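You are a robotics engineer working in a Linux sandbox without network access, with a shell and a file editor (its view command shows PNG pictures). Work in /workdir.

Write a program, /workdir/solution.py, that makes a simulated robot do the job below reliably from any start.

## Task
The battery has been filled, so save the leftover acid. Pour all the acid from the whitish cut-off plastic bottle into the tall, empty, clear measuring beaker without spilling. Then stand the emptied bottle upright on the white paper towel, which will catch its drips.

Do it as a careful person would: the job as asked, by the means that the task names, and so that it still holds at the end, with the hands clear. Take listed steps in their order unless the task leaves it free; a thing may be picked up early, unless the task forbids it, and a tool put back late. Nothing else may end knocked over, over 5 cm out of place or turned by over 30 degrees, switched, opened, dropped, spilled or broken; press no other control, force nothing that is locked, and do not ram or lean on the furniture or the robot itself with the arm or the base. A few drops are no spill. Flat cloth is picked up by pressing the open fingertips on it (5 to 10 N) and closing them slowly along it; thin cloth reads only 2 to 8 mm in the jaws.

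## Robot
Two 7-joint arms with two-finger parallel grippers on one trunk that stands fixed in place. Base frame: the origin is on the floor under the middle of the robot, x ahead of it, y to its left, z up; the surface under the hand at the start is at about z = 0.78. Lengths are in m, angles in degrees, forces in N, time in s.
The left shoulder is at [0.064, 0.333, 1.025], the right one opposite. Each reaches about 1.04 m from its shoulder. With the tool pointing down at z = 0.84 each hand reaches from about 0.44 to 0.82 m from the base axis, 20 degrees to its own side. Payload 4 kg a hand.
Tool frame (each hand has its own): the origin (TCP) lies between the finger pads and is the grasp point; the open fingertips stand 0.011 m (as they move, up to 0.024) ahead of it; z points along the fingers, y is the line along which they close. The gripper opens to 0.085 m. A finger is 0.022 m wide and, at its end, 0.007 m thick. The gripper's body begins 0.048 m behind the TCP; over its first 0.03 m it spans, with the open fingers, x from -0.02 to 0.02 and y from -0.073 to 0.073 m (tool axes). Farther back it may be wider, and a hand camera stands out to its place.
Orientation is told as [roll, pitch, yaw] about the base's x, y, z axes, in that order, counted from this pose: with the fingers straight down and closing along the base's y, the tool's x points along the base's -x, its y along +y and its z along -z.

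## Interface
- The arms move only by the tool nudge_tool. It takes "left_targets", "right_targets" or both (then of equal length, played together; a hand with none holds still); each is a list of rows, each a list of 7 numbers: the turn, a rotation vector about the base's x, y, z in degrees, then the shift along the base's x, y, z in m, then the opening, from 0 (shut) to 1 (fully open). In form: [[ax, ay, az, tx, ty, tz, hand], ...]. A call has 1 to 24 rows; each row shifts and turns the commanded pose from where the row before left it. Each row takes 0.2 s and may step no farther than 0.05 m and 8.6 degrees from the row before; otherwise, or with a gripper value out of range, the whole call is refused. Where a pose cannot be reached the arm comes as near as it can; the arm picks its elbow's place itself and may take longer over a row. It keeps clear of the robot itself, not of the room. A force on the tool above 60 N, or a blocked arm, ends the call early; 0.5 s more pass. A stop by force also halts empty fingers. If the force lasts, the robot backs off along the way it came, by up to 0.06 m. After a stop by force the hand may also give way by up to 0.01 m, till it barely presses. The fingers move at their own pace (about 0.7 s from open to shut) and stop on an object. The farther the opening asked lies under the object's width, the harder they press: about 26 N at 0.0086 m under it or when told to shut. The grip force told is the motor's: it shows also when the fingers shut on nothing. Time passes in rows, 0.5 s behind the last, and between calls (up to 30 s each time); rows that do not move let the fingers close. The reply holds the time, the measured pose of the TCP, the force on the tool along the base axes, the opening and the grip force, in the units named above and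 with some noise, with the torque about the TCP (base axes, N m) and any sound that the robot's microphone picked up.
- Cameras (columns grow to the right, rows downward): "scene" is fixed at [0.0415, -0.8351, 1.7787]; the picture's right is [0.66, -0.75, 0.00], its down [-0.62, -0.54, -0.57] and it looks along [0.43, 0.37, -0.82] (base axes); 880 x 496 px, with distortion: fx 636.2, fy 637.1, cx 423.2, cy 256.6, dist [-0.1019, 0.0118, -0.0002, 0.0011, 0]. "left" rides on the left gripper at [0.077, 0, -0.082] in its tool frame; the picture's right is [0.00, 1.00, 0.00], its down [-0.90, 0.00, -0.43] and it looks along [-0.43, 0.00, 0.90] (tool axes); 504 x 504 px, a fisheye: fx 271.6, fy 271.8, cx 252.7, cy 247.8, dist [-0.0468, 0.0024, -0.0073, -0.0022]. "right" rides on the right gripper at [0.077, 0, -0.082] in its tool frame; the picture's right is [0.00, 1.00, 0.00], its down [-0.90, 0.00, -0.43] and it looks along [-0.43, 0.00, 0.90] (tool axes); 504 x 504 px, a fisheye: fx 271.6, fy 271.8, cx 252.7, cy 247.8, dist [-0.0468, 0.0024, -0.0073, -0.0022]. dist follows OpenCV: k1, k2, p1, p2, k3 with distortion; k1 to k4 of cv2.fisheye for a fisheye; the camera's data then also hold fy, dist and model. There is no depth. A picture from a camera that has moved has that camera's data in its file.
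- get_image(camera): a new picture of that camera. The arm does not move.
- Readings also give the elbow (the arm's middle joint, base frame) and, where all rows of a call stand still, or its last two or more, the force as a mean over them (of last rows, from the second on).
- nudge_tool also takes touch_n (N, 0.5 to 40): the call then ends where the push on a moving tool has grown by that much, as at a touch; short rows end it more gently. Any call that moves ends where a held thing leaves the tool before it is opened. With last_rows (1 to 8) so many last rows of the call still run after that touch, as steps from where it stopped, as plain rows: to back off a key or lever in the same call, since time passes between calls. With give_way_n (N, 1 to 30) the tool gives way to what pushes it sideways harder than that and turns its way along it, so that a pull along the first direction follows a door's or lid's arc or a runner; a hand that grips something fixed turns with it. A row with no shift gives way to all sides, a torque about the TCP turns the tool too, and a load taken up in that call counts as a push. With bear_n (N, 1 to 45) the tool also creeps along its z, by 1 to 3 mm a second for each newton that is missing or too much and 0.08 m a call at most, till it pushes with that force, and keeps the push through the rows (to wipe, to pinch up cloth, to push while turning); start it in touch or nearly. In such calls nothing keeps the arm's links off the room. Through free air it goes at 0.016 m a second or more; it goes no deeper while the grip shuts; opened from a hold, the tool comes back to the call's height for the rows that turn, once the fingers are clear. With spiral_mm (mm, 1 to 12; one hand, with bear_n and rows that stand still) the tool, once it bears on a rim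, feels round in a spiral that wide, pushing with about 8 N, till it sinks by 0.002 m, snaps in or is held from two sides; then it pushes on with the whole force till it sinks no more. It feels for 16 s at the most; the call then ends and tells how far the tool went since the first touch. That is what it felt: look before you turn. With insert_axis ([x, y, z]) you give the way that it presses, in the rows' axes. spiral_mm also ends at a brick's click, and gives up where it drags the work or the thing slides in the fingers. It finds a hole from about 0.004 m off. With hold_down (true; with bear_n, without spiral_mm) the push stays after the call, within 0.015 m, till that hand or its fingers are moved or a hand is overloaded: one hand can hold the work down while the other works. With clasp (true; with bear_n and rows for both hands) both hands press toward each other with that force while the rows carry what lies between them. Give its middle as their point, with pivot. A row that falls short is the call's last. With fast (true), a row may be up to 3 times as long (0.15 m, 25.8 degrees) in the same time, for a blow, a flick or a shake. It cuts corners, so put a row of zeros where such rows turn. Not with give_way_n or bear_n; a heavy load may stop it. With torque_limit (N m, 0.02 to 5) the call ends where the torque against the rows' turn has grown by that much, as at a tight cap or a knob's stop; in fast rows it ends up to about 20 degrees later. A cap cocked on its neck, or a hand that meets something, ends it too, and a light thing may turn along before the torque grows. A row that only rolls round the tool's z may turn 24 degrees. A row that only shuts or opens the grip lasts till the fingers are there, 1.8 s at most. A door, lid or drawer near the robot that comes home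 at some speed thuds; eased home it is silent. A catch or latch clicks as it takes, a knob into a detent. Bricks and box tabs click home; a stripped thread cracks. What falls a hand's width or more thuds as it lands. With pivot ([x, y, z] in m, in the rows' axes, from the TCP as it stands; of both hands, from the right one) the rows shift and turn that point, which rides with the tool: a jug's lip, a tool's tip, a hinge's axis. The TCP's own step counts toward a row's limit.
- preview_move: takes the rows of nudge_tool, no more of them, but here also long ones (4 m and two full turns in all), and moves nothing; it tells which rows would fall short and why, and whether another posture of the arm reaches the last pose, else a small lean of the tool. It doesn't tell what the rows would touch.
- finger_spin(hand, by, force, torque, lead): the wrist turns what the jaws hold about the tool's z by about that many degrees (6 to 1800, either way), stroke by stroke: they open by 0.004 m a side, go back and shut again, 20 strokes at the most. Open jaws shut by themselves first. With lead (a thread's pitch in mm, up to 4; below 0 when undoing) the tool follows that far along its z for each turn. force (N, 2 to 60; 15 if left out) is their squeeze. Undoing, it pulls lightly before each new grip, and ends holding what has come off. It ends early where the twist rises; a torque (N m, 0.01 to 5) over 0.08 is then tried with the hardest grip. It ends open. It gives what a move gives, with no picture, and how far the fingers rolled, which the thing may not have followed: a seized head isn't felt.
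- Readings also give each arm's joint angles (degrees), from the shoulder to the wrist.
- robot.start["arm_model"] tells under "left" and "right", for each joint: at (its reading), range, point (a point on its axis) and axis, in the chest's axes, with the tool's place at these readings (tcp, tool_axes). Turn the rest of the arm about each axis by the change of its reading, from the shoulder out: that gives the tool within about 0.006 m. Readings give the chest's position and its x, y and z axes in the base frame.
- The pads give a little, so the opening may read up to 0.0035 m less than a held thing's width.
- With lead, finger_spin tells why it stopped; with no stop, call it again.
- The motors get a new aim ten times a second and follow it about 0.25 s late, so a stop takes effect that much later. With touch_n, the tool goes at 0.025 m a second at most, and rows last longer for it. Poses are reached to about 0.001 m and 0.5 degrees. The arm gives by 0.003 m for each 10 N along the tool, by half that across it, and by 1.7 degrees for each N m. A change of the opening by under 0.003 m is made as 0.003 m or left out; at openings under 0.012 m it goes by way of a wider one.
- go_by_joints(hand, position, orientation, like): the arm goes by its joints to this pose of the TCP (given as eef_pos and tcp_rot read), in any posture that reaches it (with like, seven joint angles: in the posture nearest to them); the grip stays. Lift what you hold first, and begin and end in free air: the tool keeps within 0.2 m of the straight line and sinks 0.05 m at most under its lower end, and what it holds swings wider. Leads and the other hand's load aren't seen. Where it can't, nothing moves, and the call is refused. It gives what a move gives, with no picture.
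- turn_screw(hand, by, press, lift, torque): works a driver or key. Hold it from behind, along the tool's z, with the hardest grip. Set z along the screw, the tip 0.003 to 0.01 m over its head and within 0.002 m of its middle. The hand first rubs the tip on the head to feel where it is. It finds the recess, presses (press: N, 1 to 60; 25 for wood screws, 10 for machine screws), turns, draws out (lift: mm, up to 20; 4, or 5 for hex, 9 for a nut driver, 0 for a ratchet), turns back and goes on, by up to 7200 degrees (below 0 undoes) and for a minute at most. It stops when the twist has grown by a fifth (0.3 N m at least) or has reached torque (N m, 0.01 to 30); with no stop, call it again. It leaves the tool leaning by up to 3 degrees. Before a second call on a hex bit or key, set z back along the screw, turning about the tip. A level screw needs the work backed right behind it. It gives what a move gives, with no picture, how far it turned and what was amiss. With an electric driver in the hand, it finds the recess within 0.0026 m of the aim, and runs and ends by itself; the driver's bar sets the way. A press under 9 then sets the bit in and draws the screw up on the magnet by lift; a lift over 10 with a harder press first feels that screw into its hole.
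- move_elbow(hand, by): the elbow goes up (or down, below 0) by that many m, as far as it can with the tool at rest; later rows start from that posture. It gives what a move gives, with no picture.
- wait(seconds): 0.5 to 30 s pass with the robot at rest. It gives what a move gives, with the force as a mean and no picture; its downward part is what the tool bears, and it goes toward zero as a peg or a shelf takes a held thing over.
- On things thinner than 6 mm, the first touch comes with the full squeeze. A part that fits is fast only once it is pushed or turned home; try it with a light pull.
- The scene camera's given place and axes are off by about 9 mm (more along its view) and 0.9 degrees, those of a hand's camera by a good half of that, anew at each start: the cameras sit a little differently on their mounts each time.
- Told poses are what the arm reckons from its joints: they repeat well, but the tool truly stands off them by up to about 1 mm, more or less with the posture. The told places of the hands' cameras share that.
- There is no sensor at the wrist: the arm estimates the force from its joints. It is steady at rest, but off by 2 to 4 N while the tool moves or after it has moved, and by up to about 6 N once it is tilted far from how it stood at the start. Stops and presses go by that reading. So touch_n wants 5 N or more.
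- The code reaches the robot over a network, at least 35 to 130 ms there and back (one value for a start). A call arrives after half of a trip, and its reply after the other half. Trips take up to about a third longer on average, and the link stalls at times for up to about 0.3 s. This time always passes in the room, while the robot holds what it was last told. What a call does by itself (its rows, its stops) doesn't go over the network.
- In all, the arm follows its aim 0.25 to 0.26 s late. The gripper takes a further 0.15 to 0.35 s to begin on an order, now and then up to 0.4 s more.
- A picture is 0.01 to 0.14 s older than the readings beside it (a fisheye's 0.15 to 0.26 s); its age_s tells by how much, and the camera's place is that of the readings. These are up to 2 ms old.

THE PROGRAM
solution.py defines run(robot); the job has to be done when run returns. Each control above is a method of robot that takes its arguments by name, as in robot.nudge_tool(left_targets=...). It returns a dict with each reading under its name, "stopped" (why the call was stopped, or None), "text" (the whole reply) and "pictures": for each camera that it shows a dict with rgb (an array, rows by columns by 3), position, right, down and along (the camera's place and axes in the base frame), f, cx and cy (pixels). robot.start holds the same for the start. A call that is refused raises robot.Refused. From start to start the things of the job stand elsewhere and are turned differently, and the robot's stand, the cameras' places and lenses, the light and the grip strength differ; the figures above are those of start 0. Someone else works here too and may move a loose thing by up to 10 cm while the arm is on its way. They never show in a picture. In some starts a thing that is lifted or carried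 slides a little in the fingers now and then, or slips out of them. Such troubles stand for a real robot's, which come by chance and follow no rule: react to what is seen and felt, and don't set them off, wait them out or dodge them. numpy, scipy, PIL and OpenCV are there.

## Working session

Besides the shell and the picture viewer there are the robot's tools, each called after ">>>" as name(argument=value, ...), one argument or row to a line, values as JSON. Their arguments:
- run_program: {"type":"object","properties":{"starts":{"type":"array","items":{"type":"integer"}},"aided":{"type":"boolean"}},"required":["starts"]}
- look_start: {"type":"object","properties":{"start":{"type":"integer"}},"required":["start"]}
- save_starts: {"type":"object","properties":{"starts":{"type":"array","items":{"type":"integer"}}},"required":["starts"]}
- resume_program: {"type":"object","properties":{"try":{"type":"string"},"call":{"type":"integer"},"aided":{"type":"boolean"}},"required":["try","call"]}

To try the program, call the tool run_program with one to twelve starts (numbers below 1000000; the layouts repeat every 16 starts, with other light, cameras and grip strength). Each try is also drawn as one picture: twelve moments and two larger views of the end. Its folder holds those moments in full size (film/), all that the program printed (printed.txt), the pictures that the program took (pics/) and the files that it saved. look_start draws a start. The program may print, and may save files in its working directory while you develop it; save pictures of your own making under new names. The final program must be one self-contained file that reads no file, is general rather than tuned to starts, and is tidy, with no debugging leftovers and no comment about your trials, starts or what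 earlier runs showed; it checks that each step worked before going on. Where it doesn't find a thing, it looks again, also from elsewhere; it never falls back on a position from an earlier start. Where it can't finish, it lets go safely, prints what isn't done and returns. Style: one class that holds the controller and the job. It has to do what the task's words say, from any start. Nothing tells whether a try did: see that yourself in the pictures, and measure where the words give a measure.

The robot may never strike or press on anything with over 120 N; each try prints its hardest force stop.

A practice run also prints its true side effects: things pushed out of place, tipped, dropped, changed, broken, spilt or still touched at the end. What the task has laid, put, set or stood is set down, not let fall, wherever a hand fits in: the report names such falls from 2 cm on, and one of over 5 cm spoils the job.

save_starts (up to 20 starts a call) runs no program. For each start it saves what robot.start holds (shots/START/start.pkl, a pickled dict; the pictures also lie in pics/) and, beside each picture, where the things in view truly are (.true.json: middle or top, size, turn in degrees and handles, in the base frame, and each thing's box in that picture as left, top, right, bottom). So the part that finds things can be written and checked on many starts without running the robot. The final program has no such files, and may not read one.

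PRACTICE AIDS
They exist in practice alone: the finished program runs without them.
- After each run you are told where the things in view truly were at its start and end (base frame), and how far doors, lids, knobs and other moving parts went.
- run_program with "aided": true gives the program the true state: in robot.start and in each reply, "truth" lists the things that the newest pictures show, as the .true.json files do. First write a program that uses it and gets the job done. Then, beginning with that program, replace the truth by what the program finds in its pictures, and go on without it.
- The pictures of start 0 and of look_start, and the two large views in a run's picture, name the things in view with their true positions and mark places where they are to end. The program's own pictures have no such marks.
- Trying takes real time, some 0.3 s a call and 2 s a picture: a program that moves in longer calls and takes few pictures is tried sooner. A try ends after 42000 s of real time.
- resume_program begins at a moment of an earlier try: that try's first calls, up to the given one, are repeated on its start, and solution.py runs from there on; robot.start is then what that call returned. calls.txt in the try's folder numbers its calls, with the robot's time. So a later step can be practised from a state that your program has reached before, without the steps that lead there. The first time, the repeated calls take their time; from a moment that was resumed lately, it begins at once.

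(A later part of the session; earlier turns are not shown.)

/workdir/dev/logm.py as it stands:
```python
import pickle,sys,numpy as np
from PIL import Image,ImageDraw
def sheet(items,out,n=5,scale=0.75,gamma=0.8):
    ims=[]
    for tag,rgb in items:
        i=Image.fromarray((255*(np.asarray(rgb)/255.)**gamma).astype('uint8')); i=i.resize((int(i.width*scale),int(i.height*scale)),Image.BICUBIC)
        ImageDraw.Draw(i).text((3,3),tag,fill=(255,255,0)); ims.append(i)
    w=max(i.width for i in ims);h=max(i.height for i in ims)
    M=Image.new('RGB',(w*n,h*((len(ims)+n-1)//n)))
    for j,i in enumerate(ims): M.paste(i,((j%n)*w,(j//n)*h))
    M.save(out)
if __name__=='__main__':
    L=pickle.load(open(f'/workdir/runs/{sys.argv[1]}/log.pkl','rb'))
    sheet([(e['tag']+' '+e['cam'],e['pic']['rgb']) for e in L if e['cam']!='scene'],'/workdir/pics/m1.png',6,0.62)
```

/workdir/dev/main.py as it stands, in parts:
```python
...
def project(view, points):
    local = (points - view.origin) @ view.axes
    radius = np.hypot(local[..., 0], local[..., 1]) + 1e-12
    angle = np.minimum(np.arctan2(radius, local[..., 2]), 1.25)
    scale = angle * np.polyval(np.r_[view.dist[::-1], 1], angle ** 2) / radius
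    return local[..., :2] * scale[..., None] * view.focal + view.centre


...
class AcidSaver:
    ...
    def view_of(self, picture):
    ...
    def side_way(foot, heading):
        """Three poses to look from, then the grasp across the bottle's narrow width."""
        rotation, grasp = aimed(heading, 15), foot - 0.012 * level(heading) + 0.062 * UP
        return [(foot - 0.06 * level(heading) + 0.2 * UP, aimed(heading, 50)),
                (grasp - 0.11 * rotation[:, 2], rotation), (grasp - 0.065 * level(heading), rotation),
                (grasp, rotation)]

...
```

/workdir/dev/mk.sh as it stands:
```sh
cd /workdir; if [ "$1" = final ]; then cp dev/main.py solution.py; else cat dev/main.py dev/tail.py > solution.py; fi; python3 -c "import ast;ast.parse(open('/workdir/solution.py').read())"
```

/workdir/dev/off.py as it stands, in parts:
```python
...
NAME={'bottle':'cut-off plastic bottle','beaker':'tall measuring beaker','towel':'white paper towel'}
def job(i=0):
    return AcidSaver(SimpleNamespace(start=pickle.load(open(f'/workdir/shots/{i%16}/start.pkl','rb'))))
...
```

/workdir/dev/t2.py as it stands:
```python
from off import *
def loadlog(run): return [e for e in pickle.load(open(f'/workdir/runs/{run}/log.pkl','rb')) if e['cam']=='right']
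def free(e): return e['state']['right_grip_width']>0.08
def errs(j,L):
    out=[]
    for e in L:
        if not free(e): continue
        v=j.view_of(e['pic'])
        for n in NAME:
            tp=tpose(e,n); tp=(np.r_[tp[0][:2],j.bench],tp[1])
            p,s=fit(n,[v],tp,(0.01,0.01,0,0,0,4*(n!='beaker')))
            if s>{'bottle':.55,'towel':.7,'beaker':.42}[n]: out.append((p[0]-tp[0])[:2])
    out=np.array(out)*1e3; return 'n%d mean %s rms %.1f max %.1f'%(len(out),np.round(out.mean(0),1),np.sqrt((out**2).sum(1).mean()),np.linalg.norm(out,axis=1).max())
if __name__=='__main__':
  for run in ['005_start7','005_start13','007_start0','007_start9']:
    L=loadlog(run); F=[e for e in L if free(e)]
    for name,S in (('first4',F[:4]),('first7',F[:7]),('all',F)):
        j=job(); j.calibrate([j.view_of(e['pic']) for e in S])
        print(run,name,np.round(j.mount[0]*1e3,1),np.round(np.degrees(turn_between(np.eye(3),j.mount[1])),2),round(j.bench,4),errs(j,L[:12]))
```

>>> resume_program(
  try="023_start36",
  call=15,
  aided=true,
)

```text
start 36: the program ran to its end; ended at 38 s after 16 calls; force stops 0; side effects: none; picture: runs/024_start36/film.png
truly, at the start (base frame, m): cut-off plastic bottle middle [0.299, -0.313, 0.843], turned -78.0 degrees; tall measuring beaker middle [0.467, -0.456, 0.84], turned -143.0 degrees; white paper towel middle [0.38, -0.13, 0.781], its own corners [[0.318, -0.065, 0.783], [0.318, -0.195, 0.784], [0.442, -0.195, 0.78], [0.442, -0.066, 0.782]], 100% lying open; blue T-handle wrench middle [0.664, -0.117, 0.786], turned -114.0 degrees; white business card middle [0.568, -0.192, 0.78], turned 1.0 degrees; open motorcycle battery middle [0.711, -0.152, 0.824], turned -91.0 degrees
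truly, at the end (base frame, m): cut-off plastic bottle middle [0.302, -0.329, 0.843], turned -78.0 degrees; tall measuring beaker middle [0.467, -0.456, 0.84], turned -143.0 degrees; white paper towel middle [0.38, -0.13, 0.781], its own corners [[0.318, -0.065, 0.783], [0.318, -0.195, 0.784], [0.442, -0.195, 0.78], [0.442, -0.066, 0.782]], 100% lying open; blue and yellow business card middle [0.568, -0.248, 0.78], turned 1.0 degrees; white business card middle [0.568, -0.192, 0.78], turned 1.0 degrees; tarnished steel ruler middle [0.618, -0.5, 0.781], turned -91.0 degrees; wallet flap middle [0.636, 0.322, 0.795], turned to -0.0 degrees (shut 0.0, open 178.0); black wallet middle [0.636, 0.322, 0.788], turned -115.0 degrees; red flux brush middle [0.651, 0.446, 0.793], turned -37.0 degrees; red flux brush middle [0.66, 0.473, 0.793], turned -36.0 degrees; wide syringe plunger middle [0.701, -0.459, 0.788], slid to -0.0 (shut 0.0, open 0.042); bright steel ruler middle [0.698, -0.481, 0.78], turned 172.0 degrees; dark green tea tin middle [0.794, 0.441, 0.868], turned -90.0 degrees; wide syringe middle [0.733, -0.461, 0.787], turned -4.0 degrees; open motorcycle battery middle [0.711, -0.152, 0.824], turned -91.0 degrees; yellow glue tube middle [0.733, 0.296, 0.789], turned -105.0 degrees
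truly, parts that move: wallet flap turns from 0 (shut) to 178 (open) degrees: -0 at the start, -0 to -0 on the way, -0 at the end; voltmeter clip jaw turns from 0 (shut) to 27 (open) degrees: -0 at the start, -0 to -0 on the way, -0 at the end; wide syringe plunger slides from 0 (shut) to 42 (open) mm: -0 at the start, -0 to -0 on the way, -0 at the end
0 tcp along from true centre -12.6 [0.299, -0.313, 0.843] -78.0 [-3.4, -1.7, -5.1]
0.004 tcp along from true centre -9.1 [0.299, -0.313, 0.843] -78.0 [-3.2, -2.6, -5.1]
0.008 tcp along from true centre -5.0 [0.299, -0.313, 0.843] -78.0 [-4.9, -0.6, -4.9]
0.012 tcp along from true centre -5.3 [0.3, -0.317, 0.843] -78.0 [-5.1, 0.9, -5.5]
0.016 tcp along from true centre -5.3 [0.3, -0.321, 0.843] -77.0 [-4.9, 1.1, -4.8]
0.02 tcp along from true centre -5.4 [0.302, -0.325, 0.843] -78.0 [-6.3, 0.4, -5.3]
0.024 tcp along from true centre -5.3 [0.302, -0.329, 0.843] -78.0 [-4.6, 1.1, -4.3]
```

```bash
cd /workdir/dev; sed -i 's/foot - 0.012 \* level(heading) + 0.062 \* UP/foot - 0.008 * level(heading) + 0.062 * UP/' main.py; cat > t17.py <<'EOF'
from t2 import *
from logm import sheet
it=[]
for r,i0 in (('011_start21',19),('015_start17',18),('015_start30',23)):
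    L=loadlog(r); j=job()
    for i in (i0,i0+1,i0+2,i0+4,i0+5):
        e=L[i]; j.mount=e['mount']; v=j.view_of(e['pic']); c=np.array(L[i0+2]['truth'][NAME['bottle']]['centre'])
        u,w=np.clip(project(v,c[None])[0].astype(int),80,424)
        it.append((r+e['tag'],e['pic']['rgb'][w-80:w+80,u-80:u+80]))
sheet(it,'/workdir/pics/m1.png',5,1.8,0.9)
EOF
python3 t17.py
```

```text
(no output)
```

View /workdir/pics/m1.png

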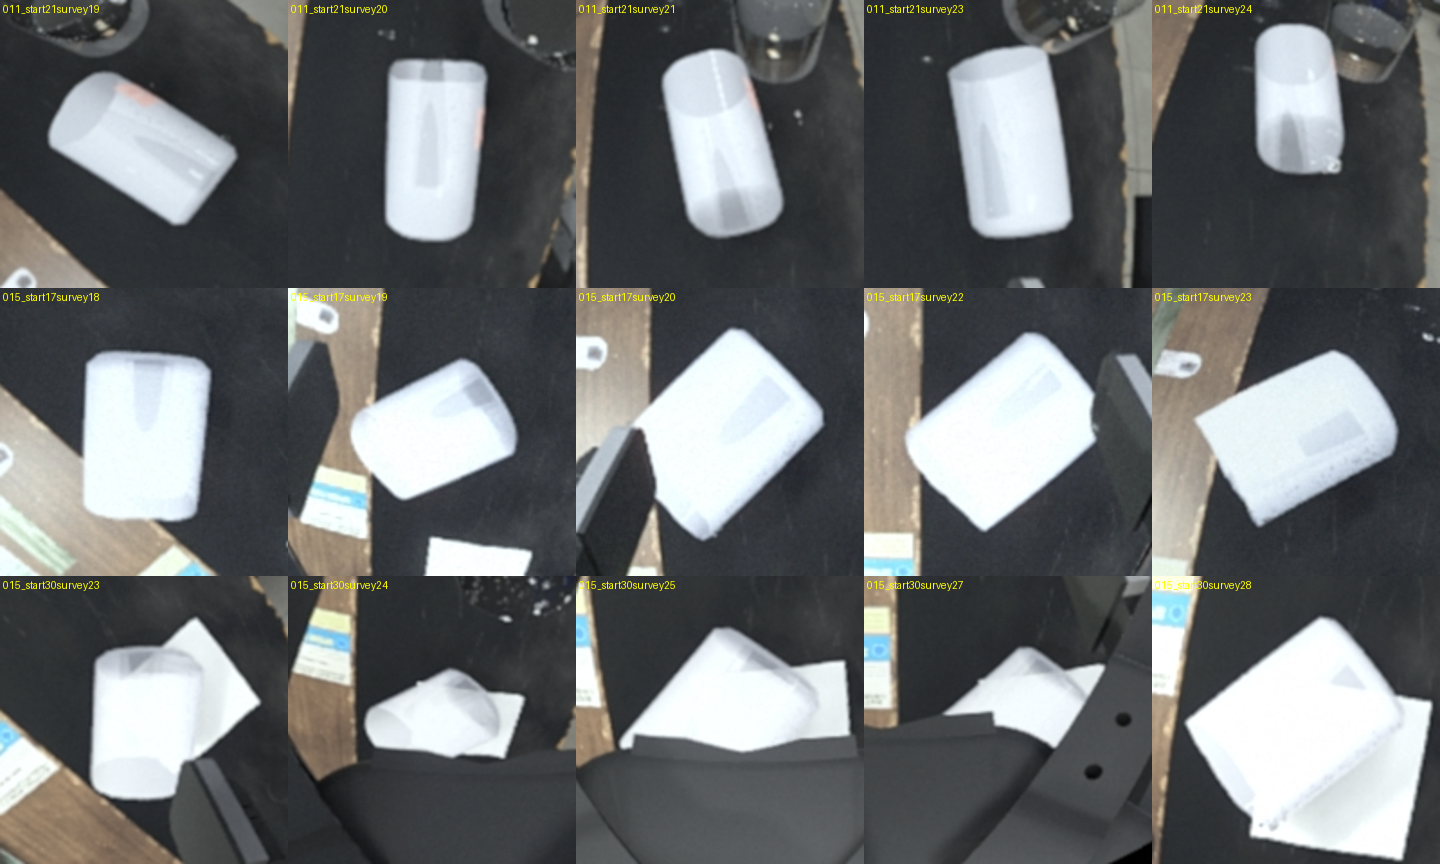

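```bash
cd /workdir/dev; sh mk.sh; cp main.py main_v5.py
```

```text
(no output)
```

>>> run_program(
  starts=[42,43,44,45,46,47,48,49,50,51,52,53],
)

```text
start 42: the program ran to its end; ended at 137 s after 82 calls; force stops 0; side effects: none; picture: runs/025_start42/film.png
truly, at the start (base frame, m): cut-off plastic bottle middle [0.395, -0.37, 0.843], turned -24.0 degrees; tall measuring beaker middle [0.377, -0.574, 0.84], turned 156.0 degrees; white paper towel middle [0.38, -0.13, 0.781], its own corners [[0.318, -0.065, 0.783], [0.318, -0.195, 0.784], [0.442, -0.195, 0.78], [0.442, -0.066, 0.782]], 100% lying open; white business card middle [0.568, -0.193, 0.78], turned 0.0 degrees
truly, at the end (base frame, m): cut-off plastic bottle middle [0.38, -0.131, 0.843], turned -60.0 degrees; tall measuring beaker middle [0.377, -0.574, 0.84], turned 156.0 degrees; white paper towel middle [0.38, -0.13, 0.781], its own corners [[0.318, -0.065, 0.783], [0.318, -0.195, 0.784], [0.442, -0.195, 0.78], [0.442, -0.066, 0.782]], 100% lying open; tarnished steel ruler middle [0.618, -0.5, 0.781], turned -91.0 degrees; wallet flap middle [0.636, 0.322, 0.795], turned to -0.0 degrees (shut 0.0, open 178.0); voltmeter clip middle [0.622, -0.67, 0.785], turned 5.0 degrees; voltmeter clip jaw middle [0.621, -0.68, 0.785], turned to -0.0 degrees (shut 0.0, open 27.0); black wallet middle [0.636, 0.322, 0.788], turned -115.0 degrees; red flux brush middle [0.651, 0.446, 0.793], turned -37.0 degrees; red flux brush middle [0.66, 0.473, 0.793], turned -36.0 degrees; red test probe middle [0.639, -0.723, 0.788], turned -8.0 degrees; black meter lead middle [0.551, -0.822, 0.783]; dark green tea tin middle [0.794, 0.441, 0.868], turned -90.0 degrees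; white glue tube cap middle [0.727, 0.267, 0.795], turned -105.0 degrees; bright steel ruler middle [0.698, -0.481, 0.78], turned 172.0 degrees; wide syringe plunger middle [0.7, -0.459, 0.788], slid to -0.0 (shut 0.0, open 0.042)
truly, parts that move: wallet flap turns from 0 (shut) to 178 (open) degrees: -0 at the start, -0 to -0 on the way, -0 at the end; voltmeter clip jaw turns from 0 (shut) to 27 (open) degrees: -0 at the start, -0 to -0 on the way, -0 at the end; wide syringe plunger slides from 0 (shut) to 42 (open) mm: -0 at the start, -0 to -0 on the way, -0 at the end; tweezers arm turns from 0 (shut) to 5 (open) degrees: -0 at the start, -0 to -0 on the way, -0 at the end
cal [ 4.8 -4.2  8.7] 0.7786 [3 bot 0.84/0.35 ] [3 tow 0.89/0.48 ] [3 bea 0.65/0.13 ] plan [-24, -85, 0.0] grip 68.7/21.5N down z0.8839 plan True grip 67.5/21.1N plan [-98, 1] <22 0.55/0.57> stream False grip 68.1/15.5N grip 68.7/7.0N plan [-60, 0] [27 tow 0.49/0.38 d1] down z0.8394 Done: the acid is in the beaker and the bottle stands on the towel.
t 132.0

start 43: the program ran to its end; ended at 138 s after 83 calls; force stops 0; side effects: none; picture: runs/025_start43/film.png
truly, at the start (base frame, m): cut-off plastic bottle middle [0.333, -0.348, 0.843], turned -178.0 degrees; tall measuring beaker middle [0.373, -0.488, 0.84], turned -175.0 degrees; white paper towel middle [0.38, -0.18, 0.781], its own corners [[0.318, -0.115, 0.783], [0.318, -0.245, 0.784], [0.442, -0.245, 0.78], [0.442, -0.116, 0.782]], 100% lying open; tarnished steel ruler middle [0.618, -0.55, 0.781], turned -91.0 degrees; blue and yellow business card middle [0.568, -0.299, 0.78], turned 0.0 degrees; blue T-handle wrench middle [0.664, -0.167, 0.786], turned -114.0 degrees
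truly, at the end (base frame, m): cut-off plastic bottle middle [0.381, -0.179, 0.844], turned 101.0 degrees; tall measuring beaker middle [0.373, -0.488, 0.84], turned -175.0 degrees; white paper towel middle [0.38, -0.18, 0.781], its own corners [[0.318, -0.115, 0.783], [0.318, -0.245, 0.784], [0.442, -0.245, 0.78], [0.442, -0.116, 0.782]], 100% lying open; tarnished steel ruler middle [0.618, -0.55, 0.781], turned -91.0 degrees; blue and yellow business card middle [0.568, -0.299, 0.78], turned 0.0 degrees; red flux brush middle [0.651, 0.396, 0.793], turned -37.0 degrees; wallet flap middle [0.636, 0.272, 0.795], turned to -0.0 degrees (shut 0.0, open 178.0); red flux brush middle [0.66, 0.423, 0.793], turned -36.0 degrees; black wallet middle [0.636, 0.272, 0.788], turned -115.0 degrees; white business card middle [0.568, -0.243, 0.78], turned 0.0 degrees; dark green tea tin middle [0.794, 0.391, 0.868], turned -90.0 degrees; wide syringe plunger middle [0.7, -0.509, 0.788], slid to -0.0 (shut 0.0, open 0.042); bright steel ruler middle [0.698, -0.531, 0.78], turned 172.0 degrees
truly, parts that move: wallet flap turns from 0 (shut) to 178 (open) degrees: -0 at the start, -0 to -0 on the way, -0 at the end; voltmeter clip jaw turns from 0 (shut) to 27 (open) degrees: -0 at the start, -0 to -0 on the way, -0 at the end; wide syringe plunger slides from 0 (shut) to 42 (open) mm: -0 at the start, -0 to -0 on the way, -0 at the end
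cal [ 1.5 -1.9 -1.4] 0.7805 [3 bot 0.79/0.37 ] [3 tow 0.88/0.49 ] [3 bea 0.62/0.17 ] plan [2, -85, 0.0] grip 68.3/29.6N <6 SLID 0.83 [-2.3 -2. ] -0.2> down z0.8843 [8 bot 0.74/0.32 d10] plan True grip 67.7/28.2N plan [-82, 1] stream False grip 68.0/20.7N grip 68.9/12.2N plan [-80, 0] <27 SLID 0.65 [ 3.5 -0.1] -2.1> [27 tow 0.46/0.35 d2] down z0.8440 Done: the acid is in the beaker and the bottle stands on the towel.
t 134.0

start 44: the program ran to its end; ended at 149 s after 82 calls; force stops 0; side effects: none; picture: runs/025_start44/film.png
truly, at the start (base frame, m): cut-off plastic bottle middle [0.343, -0.316, 0.843], turned 91.0 degrees; tall measuring beaker middle [0.463, -0.433, 0.84], turned 19.0 degrees; white paper towel middle [0.38, -0.08, 0.781], its own corners [[0.318, -0.015, 0.783], [0.318, -0.145, 0.784], [0.442, -0.145, 0.78], [0.442, -0.016, 0.782]], 100% lying open; white business card middle [0.568, -0.143, 0.78], turned 0.0 degrees; blue and yellow business card middle [0.568, -0.199, 0.78], turned 0.0 degrees; blue T-handle wrench middle [0.664, -0.067, 0.786], turned -114.0 degrees; open motorcycle battery middle [0.711, -0.103, 0.824], turned -91.0 degrees
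truly, at the end (base frame, m): cut-off plastic bottle middle [0.377, -0.075, 0.843], turned 120.0 degrees; tall measuring beaker middle [0.463, -0.433, 0.84], turned 19.0 degrees; white paper towel middle [0.38, -0.08, 0.781], its own corners [[0.318, -0.015, 0.783], [0.318, -0.145, 0.784], [0.442, -0.145, 0.78], [0.442, -0.016, 0.782]], 100% lying open; tarnished steel ruler middle [0.618, -0.45, 0.781], turned -91.0 degrees; wide syringe plunger middle [0.7, -0.409, 0.788], slid to -0.0 (shut 0.0, open 0.042); bright steel ruler middle [0.698, -0.431, 0.78], turned 172.0 degrees; blue and yellow business card middle [0.568, -0.199, 0.78], turned 0.0 degrees; wide syringe middle [0.733, -0.411, 0.787], turned -4.0 degrees; wallet flap middle [0.636, 0.372, 0.795], turned to -0.0 degrees (shut 0.0, open 178.0); voltmeter clip middle [0.622, -0.62, 0.785], turned 5.0 degrees; voltmeter clip jaw middle [0.621, -0.63, 0.785], turned to -0.0 degrees (shut 0.0, open 27.0); black wallet middle [0.636, 0.372, 0.788], turned -115.0 degrees; red precision screwdriver middle [0.753, -0.37, 0.787], turned -158.0 degrees; chrome tweezers middle [0.753, -0.437, 0.785], turned 0.0 degrees; white business card middle [0.568, -0.143, 0.78], turned 0.0 degrees; tweezers arm middle [0.758, -0.443, 0.785], turned to -0.0 degrees (shut 0.0, open 5.0)
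truly, parts that move: wallet flap turns from 0 (shut) to 178 (open) degrees: -0 at the start, -0 to -0 on the way, -0 at the end; wide syringe plunger slides from 0 (shut) to 42 (open) mm: -0 at the start, -0 to -0 on the way, -0 at the end; voltmeter clip jaw turns from 0 (shut) to 27 (open) degrees: -0 at the start, -0 to -0 on the way, -0 at the end; voltmeter dial turns from 0 (shut) to 55 (open) degrees: 0 at the start, 0 to 0 on the way, 0 at the end; fan switch turns from -12 (shut) to 12 (open) degrees: -12 at the start, -12 to -12 on the way, -12 at the end; tweezers arm turns from 0 (shut) to 5 (open) degrees: -0 at the start, -0 to -0 on the way, -0 at the end
cal [ 5.8  3.5 -6.8] 0.7809 [3 bot 0.76/0.37 ] [3 tow 0.00/0.54 LOST] [3 bea 0.60/0.21 ] [3 tow 0.00/0.57 LOST] cal [ 5.3  2.9 -7. ] 0.7808 [4 tow 0.00/0.53 LOST] [4 tow 0.00/0.54 LOST] cal [ 5.8  3.5 -7. ] 0.7813 [5 tow 0.00/0.52 LOST] [5 tow 0.00/0.59 LOST] cal [ 5.8  3.6 -6.9] 0.7811 plan True grip 66.8/26.2N <10 SLID 0.76 [ 4.5 -2.4] -0.9> plan [-90, 1] stream False grip 67.2/21.6N grip 68.0/13.2N plan [-60, 0] down z0.8436 Done: the acid is in the beaker and the bottle stands on the towel.
t 144.2

start 45: the program ran to its end; ended at 106 s after 64 calls; force stops 0; side effects: none; picture: runs/025_start45/film.png
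truly, at the start (base frame, m): cut-off plastic bottle middle [0.411, -0.394, 0.843], turned 82.0 degrees; tall measuring beaker middle [0.288, -0.459, 0.84], turned 172.0 degrees; white paper towel middle [0.38, -0.18, 0.781], its own corners [[0.318, -0.115, 0.783], [0.318, -0.245, 0.784], [0.442, -0.245, 0.78], [0.442, -0.116, 0.782]], 100% lying open; blue T-handle wrench middle [0.664, -0.167, 0.786], turned -114.0 degrees; white business card middle [0.568, -0.242, 0.78], turned 1.0 degrees; blue and yellow business card middle [0.568, -0.298, 0.78], turned 1.0 degrees; open motorcycle battery middle [0.711, -0.202, 0.824], turned -91.0 degrees; tarnished steel ruler middle [0.618, -0.55, 0.781], turned -91.0 degrees
truly, at the end (base frame, m): cut-off plastic bottle middle [0.38, -0.175, 0.843], turned 110.0 degrees; tall measuring beaker middle [0.288, -0.459, 0.84], turned 172.0 degrees; white paper towel middle [0.38, -0.18, 0.781], its own corners [[0.318, -0.115, 0.783], [0.318, -0.244, 0.784], [0.442, -0.245, 0.78], [0.442, -0.116, 0.782]], 100% lying open; red flux brush middle [0.651, 0.396, 0.793], turned -37.0 degrees; wallet flap middle [0.636, 0.272, 0.795], turned to -0.0 degrees (shut 0.0, open 178.0); red flux brush middle [0.66, 0.423, 0.793], turned -36.0 degrees; black wallet middle [0.636, 0.272, 0.788], turned -115.0 degrees; dark green tea tin middle [0.794, 0.391, 0.868], turned -90.0 degrees; blue and yellow business card middle [0.568, -0.298, 0.78], turned 1.0 degrees
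truly, parts that move: wallet flap turns from 0 (shut) to 178 (open) degrees: -0 at the start, -0 to -0 on the way, -0 at the end; voltmeter clip jaw turns from 0 (shut) to 27 (open) degrees: -0 at the start, -0 to -0 on the way, -0 at the end; wide syringe plunger slides from 0 (shut) to 42 (open) mm: -0 at the start, -0 to -0 on the way, -0 at the end
cal [1.6 3.8 1.1] 0.7784 [3 bot 0.80/0.20 ] [3 tow 0.80/0.50 ] [3 bea 0.55/0.18 ] plan True grip 66.8/33.7N <7 SLID 0.77 [3.7 0. ] -0.4> plan [-106, 1] stream False grip 67.6/24.0N grip 68.4/12.8N plan [-70, 0] [22 tow 0.51/0.38 d1] down z0.8407 [23 bot 0.70/0.32 d5] Done: the acid is in the beaker and the bottle stands on the towel.
t 101.3

start 46: the program ran to its end; ended at 146 s after 85 calls; force stops 0; side effects: none; picture: runs/025_start46/film.png
truly, at the start (base frame, m): cut-off plastic bottle middle [0.298, -0.277, 0.843], turned 149.0 degrees; tall measuring beaker middle [0.379, -0.44, 0.84], turned -121.0 degrees; white paper towel middle [0.38, -0.13, 0.781], its own corners [[0.318, -0.065, 0.783], [0.318, -0.195, 0.784], [0.442, -0.195, 0.78], [0.442, -0.066, 0.782]], 100% lying open; tarnished steel ruler middle [0.618, -0.5, 0.781], turned -91.0 degrees; white business card middle [0.568, -0.193, 0.78], turned 0.0 degrees
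truly, at the end (base frame, m): cut-off plastic bottle middle [0.378, -0.126, 0.843], turned 109.0 degrees; tall measuring beaker middle [0.379, -0.44, 0.84], turned -121.0 degrees; white paper towel middle [0.38, -0.13, 0.781], its own corners [[0.318, -0.065, 0.783], [0.318, -0.195, 0.784], [0.442, -0.195, 0.78], [0.442, -0.066, 0.782]], 100% lying open; tarnished steel ruler middle [0.618, -0.5, 0.781], turned -91.0 degrees; blue and yellow business card middle [0.568, -0.249, 0.78], turned 0.0 degrees; wallet flap middle [0.636, 0.322, 0.795], turned to -0.0 degrees (shut 0.0, open 178.0); black wallet middle [0.636, 0.322, 0.788], turned -115.0 degrees; red flux brush middle [0.651, 0.446, 0.793], turned -37.0 degrees; red flux brush middle [0.66, 0.473, 0.793], turned -36.0 degrees; white business card middle [0.568, -0.193, 0.78], turned 0.0 degrees; wide syringe plunger middle [0.7, -0.459, 0.788], slid to -0.0 (shut 0.0, open 0.042); dark green tea tin middle [0.794, 0.441, 0.868], turned -90.0 degrees; bright steel ruler middle [0.698, -0.481, 0.78], turned 172.0 degrees; white glue tube cap middle [0.727, 0.267, 0.795], turned -105.0 degrees; yellow glue tube middle [0.733, 0.296, 0.789], turned -105.0 degrees; wide syringe middle [0.733, -0.461, 0.787], turned -4.0 degrees
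truly, parts that move: wallet flap turns from 0 (shut) to 178 (open) degrees: -0 at the start, -0 to -0 on the way, -0 at the end; voltmeter clip jaw turns from 0 (shut) to 27 (open) degrees: -0 at the start, -0 to -0 on the way, -0 at the end; wide syringe plunger slides from 0 (shut) to 42 (open) mm: -0 at the start, -0 to -0 on the way, -0 at the end
cal [-1.7  1.4  3.2] 0.7781 [3 bot 0.78/0.34 ] [3 tow 0.83/0.45 ] [3 bea 0.67/0.13 ] plan [-30, -95, 0.0] grip 68.0/37.0N down z0.8827 plan True grip 67.1/35.4N plan [-90, 1] <22 SLID 0.61 [3.9 0.8] -1.1> stream False stream False grip 67.1/29.7N grip 68.4/16.7N plan [-70, 0] [28 tow 0.47/0.37 d1] down z0.8411 Done: the acid is in the beaker and the bottle stands on the towel.
t 140.8

start 47: the program ran to its end; ended at 139 s after 83 calls; force stops 0; side effects: none; picture: runs/025_start47/film.png
truly, at the start (base frame, m): cut-off plastic bottle middle [0.309, -0.305, 0.843], turned 23.0 degrees; tall measuring beaker middle [0.375, -0.589, 0.84], turned -178.0 degrees; white paper towel middle [0.38, -0.13, 0.781], its own corners [[0.318, -0.065, 0.783], [0.318, -0.195, 0.784], [0.442, -0.195, 0.78], [0.442, -0.066, 0.782]], 100% lying open; white business card middle [0.568, -0.193, 0.78], turned 0.0 degrees; blue T-handle wrench middle [0.664, -0.117, 0.786], turned -114.0 degrees; open motorcycle battery middle [0.711, -0.153, 0.824], turned -91.0 degrees; blue and yellow business card middle [0.568, -0.249, 0.78], turned 0.0 degrees
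truly, at the end (base frame, m): cut-off plastic bottle middle [0.382, -0.13, 0.843], turned 109.0 degrees; tall measuring beaker middle [0.375, -0.589, 0.84], turned -178.0 degrees; white paper towel middle [0.38, -0.13, 0.781], its own corners [[0.318, -0.065, 0.783], [0.318, -0.195, 0.784], [0.442, -0.195, 0.78], [0.442, -0.066, 0.782]], 100% lying open; tarnished steel ruler middle [0.618, -0.5, 0.781], turned -91.0 degrees; wallet flap middle [0.636, 0.322, 0.795], turned to -0.0 degrees (shut 0.0, open 178.0); voltmeter clip middle [0.622, -0.67, 0.785], turned 5.0 degrees; voltmeter clip jaw middle [0.621, -0.68, 0.785], turned to -0.0 degrees (shut 0.0, open 27.0); black wallet middle [0.636, 0.322, 0.788], turned -115.0 degrees; red flux brush middle [0.651, 0.446, 0.793], turned -37.0 degrees; red test probe middle [0.639, -0.723, 0.788], turned -8.0 degrees; red flux brush middle [0.66, 0.473, 0.793], turned -36.0 degrees; black meter lead middle [0.551, -0.822, 0.783]; dark green tea tin middle [0.794, 0.441, 0.868], turned -90.0 degrees; yellow glue tube middle [0.733, 0.296, 0.789], turned -105.0 degrees; bright steel ruler middle [0.698, -0.481, 0.78], turned 172.0 degrees
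truly, parts that move: wallet flap turns from 0 (shut) to 178 (open) degrees: -0 at the start, -0 to -0 on the way, -0 at the end; voltmeter clip jaw turns from 0 (shut) to 27 (open) degrees: -0 at the start, -0 to -0 on the way, -0 at the end; wide syringe plunger slides from 0 (shut) to 42 (open) mm: -0 at the start, -0 to -0 on the way, -0 at the end; tweezers arm turns from 0 (shut) to 5 (open) degrees: -0 at the start, -0 to -0 on the way, -0 at the end; voltmeter dial turns from 0 (shut) to 55 (open) degrees: 0 at the start, 0 to 0 on the way, 0 at the end
cal [0.7 8.7 0. ] 0.7793 [3 bot 0.77/0.32 ] [3 tow 0.64/0.46 ] [3 bea 0.64/0.17 ] plan [-157, -105, 0.0] grip 67.7/35.5N down z0.8841 plan True grip 66.8/30.9N plan [-98, 1] <15 SLID 0.79 [3.8 0.4] -2.6> stream False grip 67.1/26.2N grip 68.0/13.1N plan [-70, 0] <23 SLID 0.72 [-1.4  4.1] -1.5> [27 tow 0.49/0.33 d1] down z0.8403 Done: the acid is in the beaker and the bottle stands on the towel.
t 134.0

start 48: the program ran to its end; ended at 234 s after 151 calls; force stops 0; side effects: none; picture: runs/025_start48/film.png
truly, at the start (base frame, m): cut-off plastic bottle middle [0.315, -0.398, 0.843], turned -115.0 degrees; tall measuring beaker middle [0.448, -0.739, 0.84], turned 118.0 degrees; white paper towel middle [0.38, -0.13, 0.781], its own corners [[0.318, -0.065, 0.783], [0.318, -0.195, 0.784], [0.442, -0.195, 0.78], [0.442, -0.066, 0.782]], 100% lying open; white business card middle [0.568, -0.193, 0.78], turned 0.0 degrees; blue T-handle wrench middle [0.664, -0.117, 0.786], turned -114.0 degrees; open motorcycle battery middle [0.711, -0.153, 0.824], turned -91.0 degrees; blue and yellow business card middle [0.568, -0.249, 0.78], turned 0.0 degrees
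truly, at the end (base frame, m): cut-off plastic bottle middle [0.378, -0.125, 0.843], turned -69.0 degrees; tall measuring beaker middle [0.448, -0.739, 0.84], turned 118.0 degrees; white paper towel middle [0.38, -0.13, 0.781], its own corners [[0.318, -0.065, 0.783], [0.318, -0.195, 0.784], [0.442, -0.195, 0.78], [0.442, -0.066, 0.782]], 100% lying open; black meter lead middle [0.551, -0.822, 0.783]; voltmeter clip jaw middle [0.621, -0.68, 0.785], turned to -0.0 degrees (shut 0.0, open 27.0); voltmeter clip middle [0.622, -0.67, 0.785], turned 5.0 degrees; red test probe middle [0.639, -0.723, 0.788], turned -8.0 degrees; voltmeter dial middle [0.652, -0.81, 0.815], turned to 0.0 degrees (shut 0.0, open 55.0); red probe lead middle [0.553, -0.88, 0.782]; needle voltmeter middle [0.678, -0.81, 0.797], turned -90.0 degrees; wallet flap middle [0.636, 0.322, 0.795], turned to -0.0 degrees (shut 0.0, open 178.0); black wallet middle [0.636, 0.322, 0.788], turned -115.0 degrees; red flux brush middle [0.651, 0.446, 0.793], turned -37.0 degrees; tarnished steel ruler middle [0.618, -0.5, 0.781], turned -91.0 degrees; clear water cup middle [0.695, -0.925, 0.823], turned -90.0 degrees; red flux brush middle [0.66, 0.473, 0.793], turned -36.0 degrees
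truly, parts that move: wallet flap turns from 0 (shut) to 178 (open) degrees: -0 at the start, -0 to -0 on the way, -0 at the end; voltmeter clip jaw turns from 0 (shut) to 27 (open) degrees: -0 at the start, -0 to -0 on the way, -0 at the end; wide syringe plunger slides from 0 (shut) to 42 (open) mm: -0 at the start, -0 to -0 on the way, -0 at the end; tweezers arm turns from 0 (shut) to 5 (open) degrees: -0 at the start, -0 to -0 on the way, -0 at the end; voltmeter dial turns from 0 (shut) to 55 (open) degrees: 0 at the start, 0 to 0 on the way, 0 at the end; fan switch turns from -12 (shut) to 12 (open) degrees: -12 at the start, -12 to -12 on the way, -12 at the end
cal [ 2.5 -3.6 -7.6] 0.7812 [3 bot 0.81/0.33 ] [3 tow 0.84/0.54 ] [3 bea 0.56/0.14 ] plan True grip 68.0/19.7N plan [-98, 1] <9 SLID 0.47 [ 36.4 -50.4] -25.9> Starting over: the bottle has slid too far in the fingers
down z0.9115 [12 bot 0.81/0.32 d34] plan [-109, -85, 0.0] grip 68.7/19.4N <15 SLID 0.81 [-2.2 -2.5] -0.3> down z0.8856 plan True grip 68.0/18.9N <22 SLID 0.78 [  5.3 -17. ] -1.3> Starting over: the bottle has slid too far in the fingers
down z0.8584 plan True grip 67.7/20.0N plan [-98, 1] <32 SLID 0.74 [ 4.1 -2.5] -1.1> stream False grip 68.3/13.3N grip 68.7/8.1N plan [-70, 0] [44 tow 0.41/0.34 LOST] down z0.8440 Done: the acid is in the beaker and the bottle stands on the towel.
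t 227.7

start 49: the program ran to its end; ended at 216 s after 110 calls; force stops 0; side effects: none; picture: runs/025_start49/film.png
truly, at the start (base frame, m): cut-off plastic bottle middle [0.441, -0.401, 0.843], turned -80.0 degrees; tall measuring beaker middle [0.405, -0.596, 0.84], turned -117.0 degrees; white paper towel middle [0.38, -0.08, 0.781], its own corners [[0.318, -0.015, 0.783], [0.318, -0.145, 0.784], [0.442, -0.145, 0.78], [0.442, -0.016, 0.782]], 100% lying open; white business card middle [0.568, -0.143, 0.78], turned 0.0 degrees; blue and yellow business card middle [0.568, -0.199, 0.78], turned 0.0 degrees; open motorcycle battery middle [0.711, -0.103, 0.824], turned -91.0 degrees; blue T-handle wrench middle [0.664, -0.067, 0.786], turned -114.0 degrees
truly, at the end (base frame, m): cut-off plastic bottle middle [0.385, -0.076, 0.843], turned -62.0 degrees; tall measuring beaker middle [0.405, -0.596, 0.84], turned -117.0 degrees; white paper towel middle [0.38, -0.08, 0.781], its own corners [[0.318, -0.015, 0.783], [0.318, -0.144, 0.784], [0.442, -0.145, 0.781], [0.443, -0.016, 0.782]], 100% lying open; voltmeter clip middle [0.622, -0.62, 0.785], turned 5.0 degrees; voltmeter clip jaw middle [0.621, -0.63, 0.785], turned to -0.0 degrees (shut 0.0, open 27.0); red test probe middle [0.639, -0.673, 0.788], turned -8.0 degrees; black meter lead middle [0.551, -0.772, 0.783]; tarnished steel ruler middle [0.618, -0.45, 0.781], turned -91.0 degrees; wallet flap middle [0.636, 0.372, 0.795], turned to -0.0 degrees (shut 0.0, open 178.0); black wallet middle [0.636, 0.372, 0.788], turned -115.0 degrees; voltmeter dial middle [0.652, -0.76, 0.815], turned to 0.0 degrees (shut 0.0, open 55.0); red probe lead middle [0.553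, -0.83, 0.782]; red flux brush middle [0.651, 0.496, 0.793], turned -37.0 degrees; red flux brush middle [0.66, 0.523, 0.793], turned -36.0 degrees; white glue tube cap middle [0.727, 0.317, 0.795], turned -105.0 degrees; needle voltmeter middle [0.678, -0.76, 0.797], turned -90.0 degrees
truly, parts that move: wallet flap turns from 0 (shut) to 178 (open) degrees: -0 at the start, -0 to -0 on the way, -0 at the end; voltmeter clip jaw turns from 0 (shut) to 27 (open) degrees: -0 at the start, -0 to -0 on the way, -0 at the end; voltmeter dial turns from 0 (shut) to 55 (open) degrees: 0 at the start, 0 to 0 on the way, 0 at the end; wide syringe plunger slides from 0 (shut) to 42 (open) mm: -0 at the start, -0 to -0 on the way, -0 at the end; fan switch turns from -12 (shut) to 12 (open) degrees: -12 at the start, -12 to -12 on the way, -12 at the end; tweezers arm turns from 0 (shut) to 5 (open) degrees: -0 at the start, -0 to -0 on the way, -0 at the end
cal [ 6.5  1.7 -5.4] 0.7798 [3 bot 0.79/0.31 ] [3 tow 0.00/0.53 LOST] [3 bea 0.64/0.14 ] [3 tow 0.00/0.55 LOST] cal [ 6.2  1.8 -5.4] 0.7797 [4 tow 0.00/0.52 LOST] [4 tow 0.00/0.52 LOST] cal [ 5.8  1.9 -5.2] 0.7796 [5 tow 0.00/0.51 LOST] [5 tow 0.00/0.54 LOST] cal [ 5.9  1.5 -5.7] 0.7795 plan True grip 66.2/34.6N <10 SLID 0.75 [ 4.1 -0.6] -0.8> plan [-90, 1] <12 SLID 0.86 [  3.4 -18.4] -10.7> Starting over: the bottle has slid too far in the fingers
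down z0.8670 plan True grip 66.2/35.6N plan [-90, 1] <29 SLID 0.67 [ 4.8 -0.4] -1.5> stream False grip 67.0/23.1N grip 68.0/13.1N plan [-60, 0] <33 SLID 0.63 [-1.7  7.3] -2.9> down z0.8359 Done: the acid is in the beaker and the bottle stands on the towel.
t 209.6

start 50: the program ran to its end; ended at 149 s after 86 calls; force stops 0; side effects: none; picture: runs/025_start50/film.png
truly, at the start (base frame, m): cut-off plastic bottle middle [0.416, -0.447, 0.843], turned 25.0 degrees; tall measuring beaker middle [0.336, -0.674, 0.84], turned -48.0 degrees; white paper towel middle [0.38, -0.18, 0.781], its own corners [[0.318, -0.115, 0.783], [0.318, -0.245, 0.784], [0.442, -0.245, 0.78], [0.442, -0.116, 0.782]], 100% lying open; tarnished steel ruler middle [0.618, -0.55, 0.781], turned -91.0 degrees
truly, at the end (base frame, m): cut-off plastic bottle middle [0.38, -0.182, 0.843], turned 100.0 degrees; tall measuring beaker middle [0.336, -0.674, 0.84], turned -48.0 degrees; white paper towel middle [0.38, -0.181, 0.781], its own corners [[0.318, -0.116, 0.783], [0.318, -0.245, 0.784], [0.442, -0.246, 0.78], [0.442, -0.116, 0.782]], 100% lying open; red flux brush middle [0.651, 0.396, 0.793], turned -37.0 degrees; wallet flap middle [0.636, 0.272, 0.795], turned to -0.0 degrees (shut 0.0, open 178.0); red flux brush middle [0.66, 0.423, 0.793], turned -36.0 degrees; black wallet middle [0.636, 0.272, 0.788], turned -115.0 degrees; voltmeter clip middle [0.622, -0.72, 0.785], turned 5.0 degrees; voltmeter clip jaw middle [0.621, -0.73, 0.785], turned to -0.0 degrees (shut 0.0, open 27.0); tarnished steel ruler middle [0.618, -0.55, 0.781], turned -91.0 degrees; black meter lead middle [0.551, -0.872, 0.783]; dark green tea tin middle [0.794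, 0.391, 0.868], turned -90.0 degrees; red test probe middle [0.639, -0.773, 0.788], turned -8.0 degrees
truly, parts that move: wallet flap turns from 0 (shut) to 178 (open) degrees: -0 at the start, -0 to -0 on the way, -0 at the end; voltmeter clip jaw turns from 0 (shut) to 27 (open) degrees: -0 at the start, -0 to -0 on the way, -0 at the end; wide syringe plunger slides from 0 (shut) to 42 (open) mm: -0 at the start, -0 to -0 on the way, -0 at the end; tweezers arm turns from 0 (shut) to 5 (open) degrees: -0 at the start, -0 to -0 on the way, -0 at the end; thin syringe plunger slides from 0 (shut) to 57 (open) mm: -0 at the start, -0 to -0 on the way, -0 at the end; voltmeter dial turns from 0 (shut) to 55 (open) degrees: 0 at the start, 0 to 0 on the way, 0 at the end
cal [ 0.1  2.8 -1.2] 0.7798 [3 bot 0.85/0.35 ] [3 tow 0.85/0.48 ] [3 bea 0.61/0.17 ] plan [-155, -95, 0.0] grip 68.9/36.4N <7 SLID 0.75 [-0.4 -6.2] 0.2> down z0.8882 plan True grip 67.2/34.2N <12 SLID 0.78 [ 3.5 -0.9] -0.5> plan [-106, 1] <14 SLID 0.86 [ 1.3 -9.4] -9.1> <19 SLID 0.71 [-0.1  0.7] -2.9> <20 SLID 0.68 [ 0.3 -0.7] 3.3> stream False grip 68.4/22.4N grip 69.1/11.6N plan [-80, 0] <24 SLID 0.77 [0.1 4. ] -2.3> [27 tow 0.46/0.45 d1] down z0.8556 [28 bot 0.54/0.34 d3] Done: the acid is in the beaker and the bottle stands on the towel.
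t 143.3

start 51: the program ran to its end; ended at 115 s after 64 calls; force stops 0; side effects: none; picture: runs/025_start51/film.png
truly, at the start (base frame, m): cut-off plastic bottle middle [0.486, -0.399, 0.843], turned 86.0 degrees; tall measuring beaker middle [0.467, -0.655, 0.84], turned -180.0 degrees; white paper towel middle [0.38, -0.13, 0.781], its own corners [[0.318, -0.065, 0.783], [0.318, -0.195, 0.784], [0.442, -0.195, 0.78], [0.442, -0.066, 0.782]], 100% lying open; white business card middle [0.568, -0.193, 0.78], turned 0.0 degrees
truly, at the end (base frame, m): cut-off plastic bottle middle [0.379, -0.129, 0.843], turned 121.0 degrees; tall measuring beaker middle [0.467, -0.655, 0.84], turned -180.0 degrees; white paper towel middle [0.38, -0.13, 0.781], its own corners [[0.318, -0.065, 0.783], [0.318, -0.195, 0.784], [0.442, -0.195, 0.78], [0.442, -0.066, 0.782]], 100% lying open; voltmeter clip middle [0.622, -0.67, 0.785], turned 5.0 degrees; voltmeter clip jaw middle [0.621, -0.68, 0.785], turned to -0.0 degrees (shut 0.0, open 27.0); red test probe middle [0.639, -0.723, 0.788], turned -8.0 degrees; tarnished steel ruler middle [0.618, -0.5, 0.781], turned -91.0 degrees; black meter lead middle [0.551, -0.822, 0.783]; voltmeter dial middle [0.652, -0.81, 0.815], turned to 0.0 degrees (shut 0.0, open 55.0); wallet flap middle [0.636, 0.322, 0.795], turned to -0.0 degrees (shut 0.0, open 178.0); red probe lead middle [0.553, -0.88, 0.782]; needle voltmeter middle [0.678, -0.81, 0.797], turned -90.0 degrees; black wallet middle [0.636, 0.322, 0.788], turned -115.0 degrees; red flux brush middle [0.651, 0.446, 0.793], turned -37.0 degrees; bright steel ruler middle [0.698, -0.481, 0.78], turned 172.0 degrees; wide syringe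 plunger middle [0.7, -0.459, 0.788], slid to -0.0 (shut 0.0, open 0.042)
truly, parts that move: wallet flap turns from 0 (shut) to 178 (open) degrees: -0 at the start, -0 to -0 on the way, -0 at the end; voltmeter clip jaw turns from 0 (shut) to 27 (open) degrees: -0 at the start, -0 to -0 on the way, -0 at the end; wide syringe plunger slides from 0 (shut) to 42 (open) mm: -0 at the start, -0 to -0 on the way, -0 at the end; tweezers arm turns from 0 (shut) to 5 (open) degrees: -0 at the start, -0 to -0 on the way, -0 at the end; voltmeter dial turns from 0 (shut) to 55 (open) degrees: 0 at the start, 0 to 0 on the way, 0 at the end
cal [ 3.2 -3.5 -2.8] 0.781 [3 bot 0.67/0.22 ] [3 tow 0.87/0.52 ] [3 bea 0.55/0.14 ] plan True grip 68.0/18.9N <7 SLID 0.84 [ 2.6 -2.2] -0.2> plan [-98, 1] stream False grip 68.4/13.8N grip 69.2/7.6N plan [-60, 0] [22 tow 0.55/0.36 d3] down z0.8432 Done: the acid is in the beaker and the bottle stands on the towel.
t 109.4

start 52: the program ran to its end; ended at 142 s after 82 calls; force stops 0; side effects: none; picture: runs/025_start52/film.png
truly, at the start (base frame, m): cut-off plastic bottle middle [0.299, -0.313, 0.843], turned -78.0 degrees; tall measuring beaker middle [0.467, -0.456, 0.84], turned -143.0 degrees; white paper towel middle [0.38, -0.13, 0.781], its own corners [[0.318, -0.065, 0.783], [0.318, -0.195, 0.784], [0.442, -0.195, 0.78], [0.442, -0.066, 0.782]], 100% lying open; blue T-handle wrench middle [0.664, -0.117, 0.786], turned -114.0 degrees; white business card middle [0.568, -0.193, 0.78], turned 0.0 degrees; open motorcycle battery middle [0.711, -0.153, 0.824], turned -91.0 degrees
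truly, at the end (base frame, m): cut-off plastic bottle middle [0.379, -0.126, 0.843], turned -69.0 degrees; tall measuring beaker middle [0.467, -0.456, 0.84], turned -143.0 degrees; white paper towel middle [0.38, -0.13, 0.781], its own corners [[0.318, -0.065, 0.783], [0.318, -0.195, 0.784], [0.442, -0.195, 0.78], [0.442, -0.066, 0.782]], 100% lying open; tarnished steel ruler middle [0.618, -0.5, 0.781], turned -91.0 degrees; blue and yellow business card middle [0.568, -0.249, 0.78], turned 0.0 degrees; wide syringe plunger middle [0.7, -0.459, 0.788], slid to -0.0 (shut 0.0, open 0.042); bright steel ruler middle [0.698, -0.481, 0.78], turned 172.0 degrees; wide syringe middle [0.733, -0.461, 0.787], turned -4.0 degrees; wallet flap middle [0.636, 0.322, 0.795], turned to -0.0 degrees (shut 0.0, open 178.0); red precision screwdriver middle [0.753, -0.42, 0.787], turned -158.0 degrees; white business card middle [0.568, -0.193, 0.78], turned 0.0 degrees; black wallet middle [0.636, 0.322, 0.788], turned -115.0 degrees; voltmeter clip middle [0.622, -0.67, 0.785], turned 5.0 degrees; red flux brush middle [0.651, 0.446, 0.793], turned -37.0 degrees; voltmeter clip jaw middle [0.621, -0.68, 0.785], turned to -0.0 degrees (shut 0.0, open 27.0); chrome tweezers middle [0.753, -0.487, 0.785], turned 0.0 degrees
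truly, parts that move: wallet flap turns from 0 (shut) to 178 (open) degrees: -0 at the start, -0 to -0 on the way, -0 at the end; voltmeter clip jaw turns from 0 (shut) to 27 (open) degrees: -0 at the start, -0 to -0 on the way, -0 at the end; wide syringe plunger slides from 0 (shut) to 42 (open) mm: -0 at the start, -0 to -0 on the way, -0 at the end; voltmeter dial turns from 0 (shut) to 55 (open) degrees: 0 at the start, 0 to 0 on the way, 0 at the end; tweezers arm turns from 0 (shut) to 5 (open) degrees: -0 at the start, -0 to -0 on the way, -0 at the end
cal [ -1.1   2.4 -11.5] 0.7789 [3 bot 0.75/0.34 ] [3 tow 0.00/0.54 LOST] [3 bea 0.56/0.13 ] [3 tow 0.00/0.53 LOST] cal [ -1.6   2.3 -11.6] 0.7793 [4 tow 0.00/0.53 LOST] [4 tow 0.00/0.53 LOST] cal [ -1.6   2.5 -11.6] 0.7798 [5 tow 0.00/0.48 LOST] [5 tow 0.00/0.52 LOST] cal [ -1.2   2.3 -11.5] 0.7797 [6 tow 0.57/0.48 ] plan True grip 67.7/18.9N <11 SLID 0.69 [ 4.  -1.1] -0.7> plan [-82, 1] stream False grip 68.4/11.6N grip 69.1/6.3N plan [-70, 0] [25 tow 0.37/0.39 LOST] down z0.8423 Done: the acid is in the beaker and the bottle stands on the towel.
t 137.8

start 53: the program ran to its end; ended at 123 s after 77 calls; force stops 0; side effects: none; picture: runs/025_start53/film.png
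truly, at the start (base frame, m): cut-off plastic bottle middle [0.362, -0.454, 0.843], turned 74.0 degrees; tall measuring beaker middle [0.33, -0.628, 0.84], turned -21.0 degrees; white paper towel middle [0.38, -0.18, 0.781], its own corners [[0.318, -0.115, 0.783], [0.318, -0.245, 0.784], [0.442, -0.245, 0.78], [0.442, -0.116, 0.782]], 100% lying open; tarnished steel ruler middle [0.618, -0.55, 0.781], turned -91.0 degrees; blue T-handle wrench middle [0.664, -0.167, 0.786], turned -114.0 degrees; blue and yellow business card middle [0.568, -0.299, 0.78], turned 0.0 degrees; white business card middle [0.568, -0.243, 0.78], turned 0.0 degrees
truly, at the end (base frame, m): cut-off plastic bottle middle [0.379, -0.175, 0.843], turned 109.0 degrees; tall measuring beaker middle [0.33, -0.628, 0.84], turned -21.0 degrees; white paper towel middle [0.38, -0.18, 0.781], its own corners [[0.318, -0.115, 0.783], [0.318, -0.245, 0.784], [0.442, -0.245, 0.78], [0.442, -0.116, 0.782]], 100% lying open; red flux brush middle [0.651, 0.396, 0.793], turned -37.0 degrees; wallet flap middle [0.636, 0.272, 0.795], turned to -0.0 degrees (shut 0.0, open 178.0); red flux brush middle [0.66, 0.423, 0.793], turned -36.0 degrees; black wallet middle [0.636, 0.272, 0.788], turned -115.0 degrees; tarnished steel ruler middle [0.618, -0.55, 0.781], turned -91.0 degrees; voltmeter clip middle [0.622, -0.72, 0.785], turned 5.0 degrees; dark green tea tin middle [0.794, 0.391, 0.868], turned -90.0 degrees; voltmeter clip jaw middle [0.621, -0.73, 0.785], turned to -0.0 degrees (shut 0.0, open 27.0)
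truly, parts that move: wallet flap turns from 0 (shut) to 178 (open) degrees: -0 at the start, -0 to -0 on the way, -0 at the end; voltmeter clip jaw turns from 0 (shut) to 27 (open) degrees: -0 at the start, -0 to -0 on the way, -0 at the end; wide syringe plunger slides from 0 (shut) to 42 (open) mm: -0 at the start, -0 to -0 on the way, -0 at the end; tweezers arm turns from 0 (shut) to 5 (open) degrees: -0 at the start, -0 to -0 on the way, -0 at the end
cal [ 2.  -2.  -9.2] 0.7787 [3 bot 0.87/0.36 ] [3 tow 0.82/0.48 ] [3 bea 0.63/0.18 ] plan True grip 66.9/33.0N <7 SLID 0.76 [3.7 0.2] -0.6> plan [-106, 1] stream False grip 67.2/26.9N grip 68.0/15.9N plan [-70, 0] [22 tow 0.44/0.43 LOST] <28 SLID 0.59 [2.3 0.7] -2.1> down z0.8431 [29 bot 0.68/0.35 d6] Done: the acid is in the beaker and the bottle stands on the towel.
t 117.7
```

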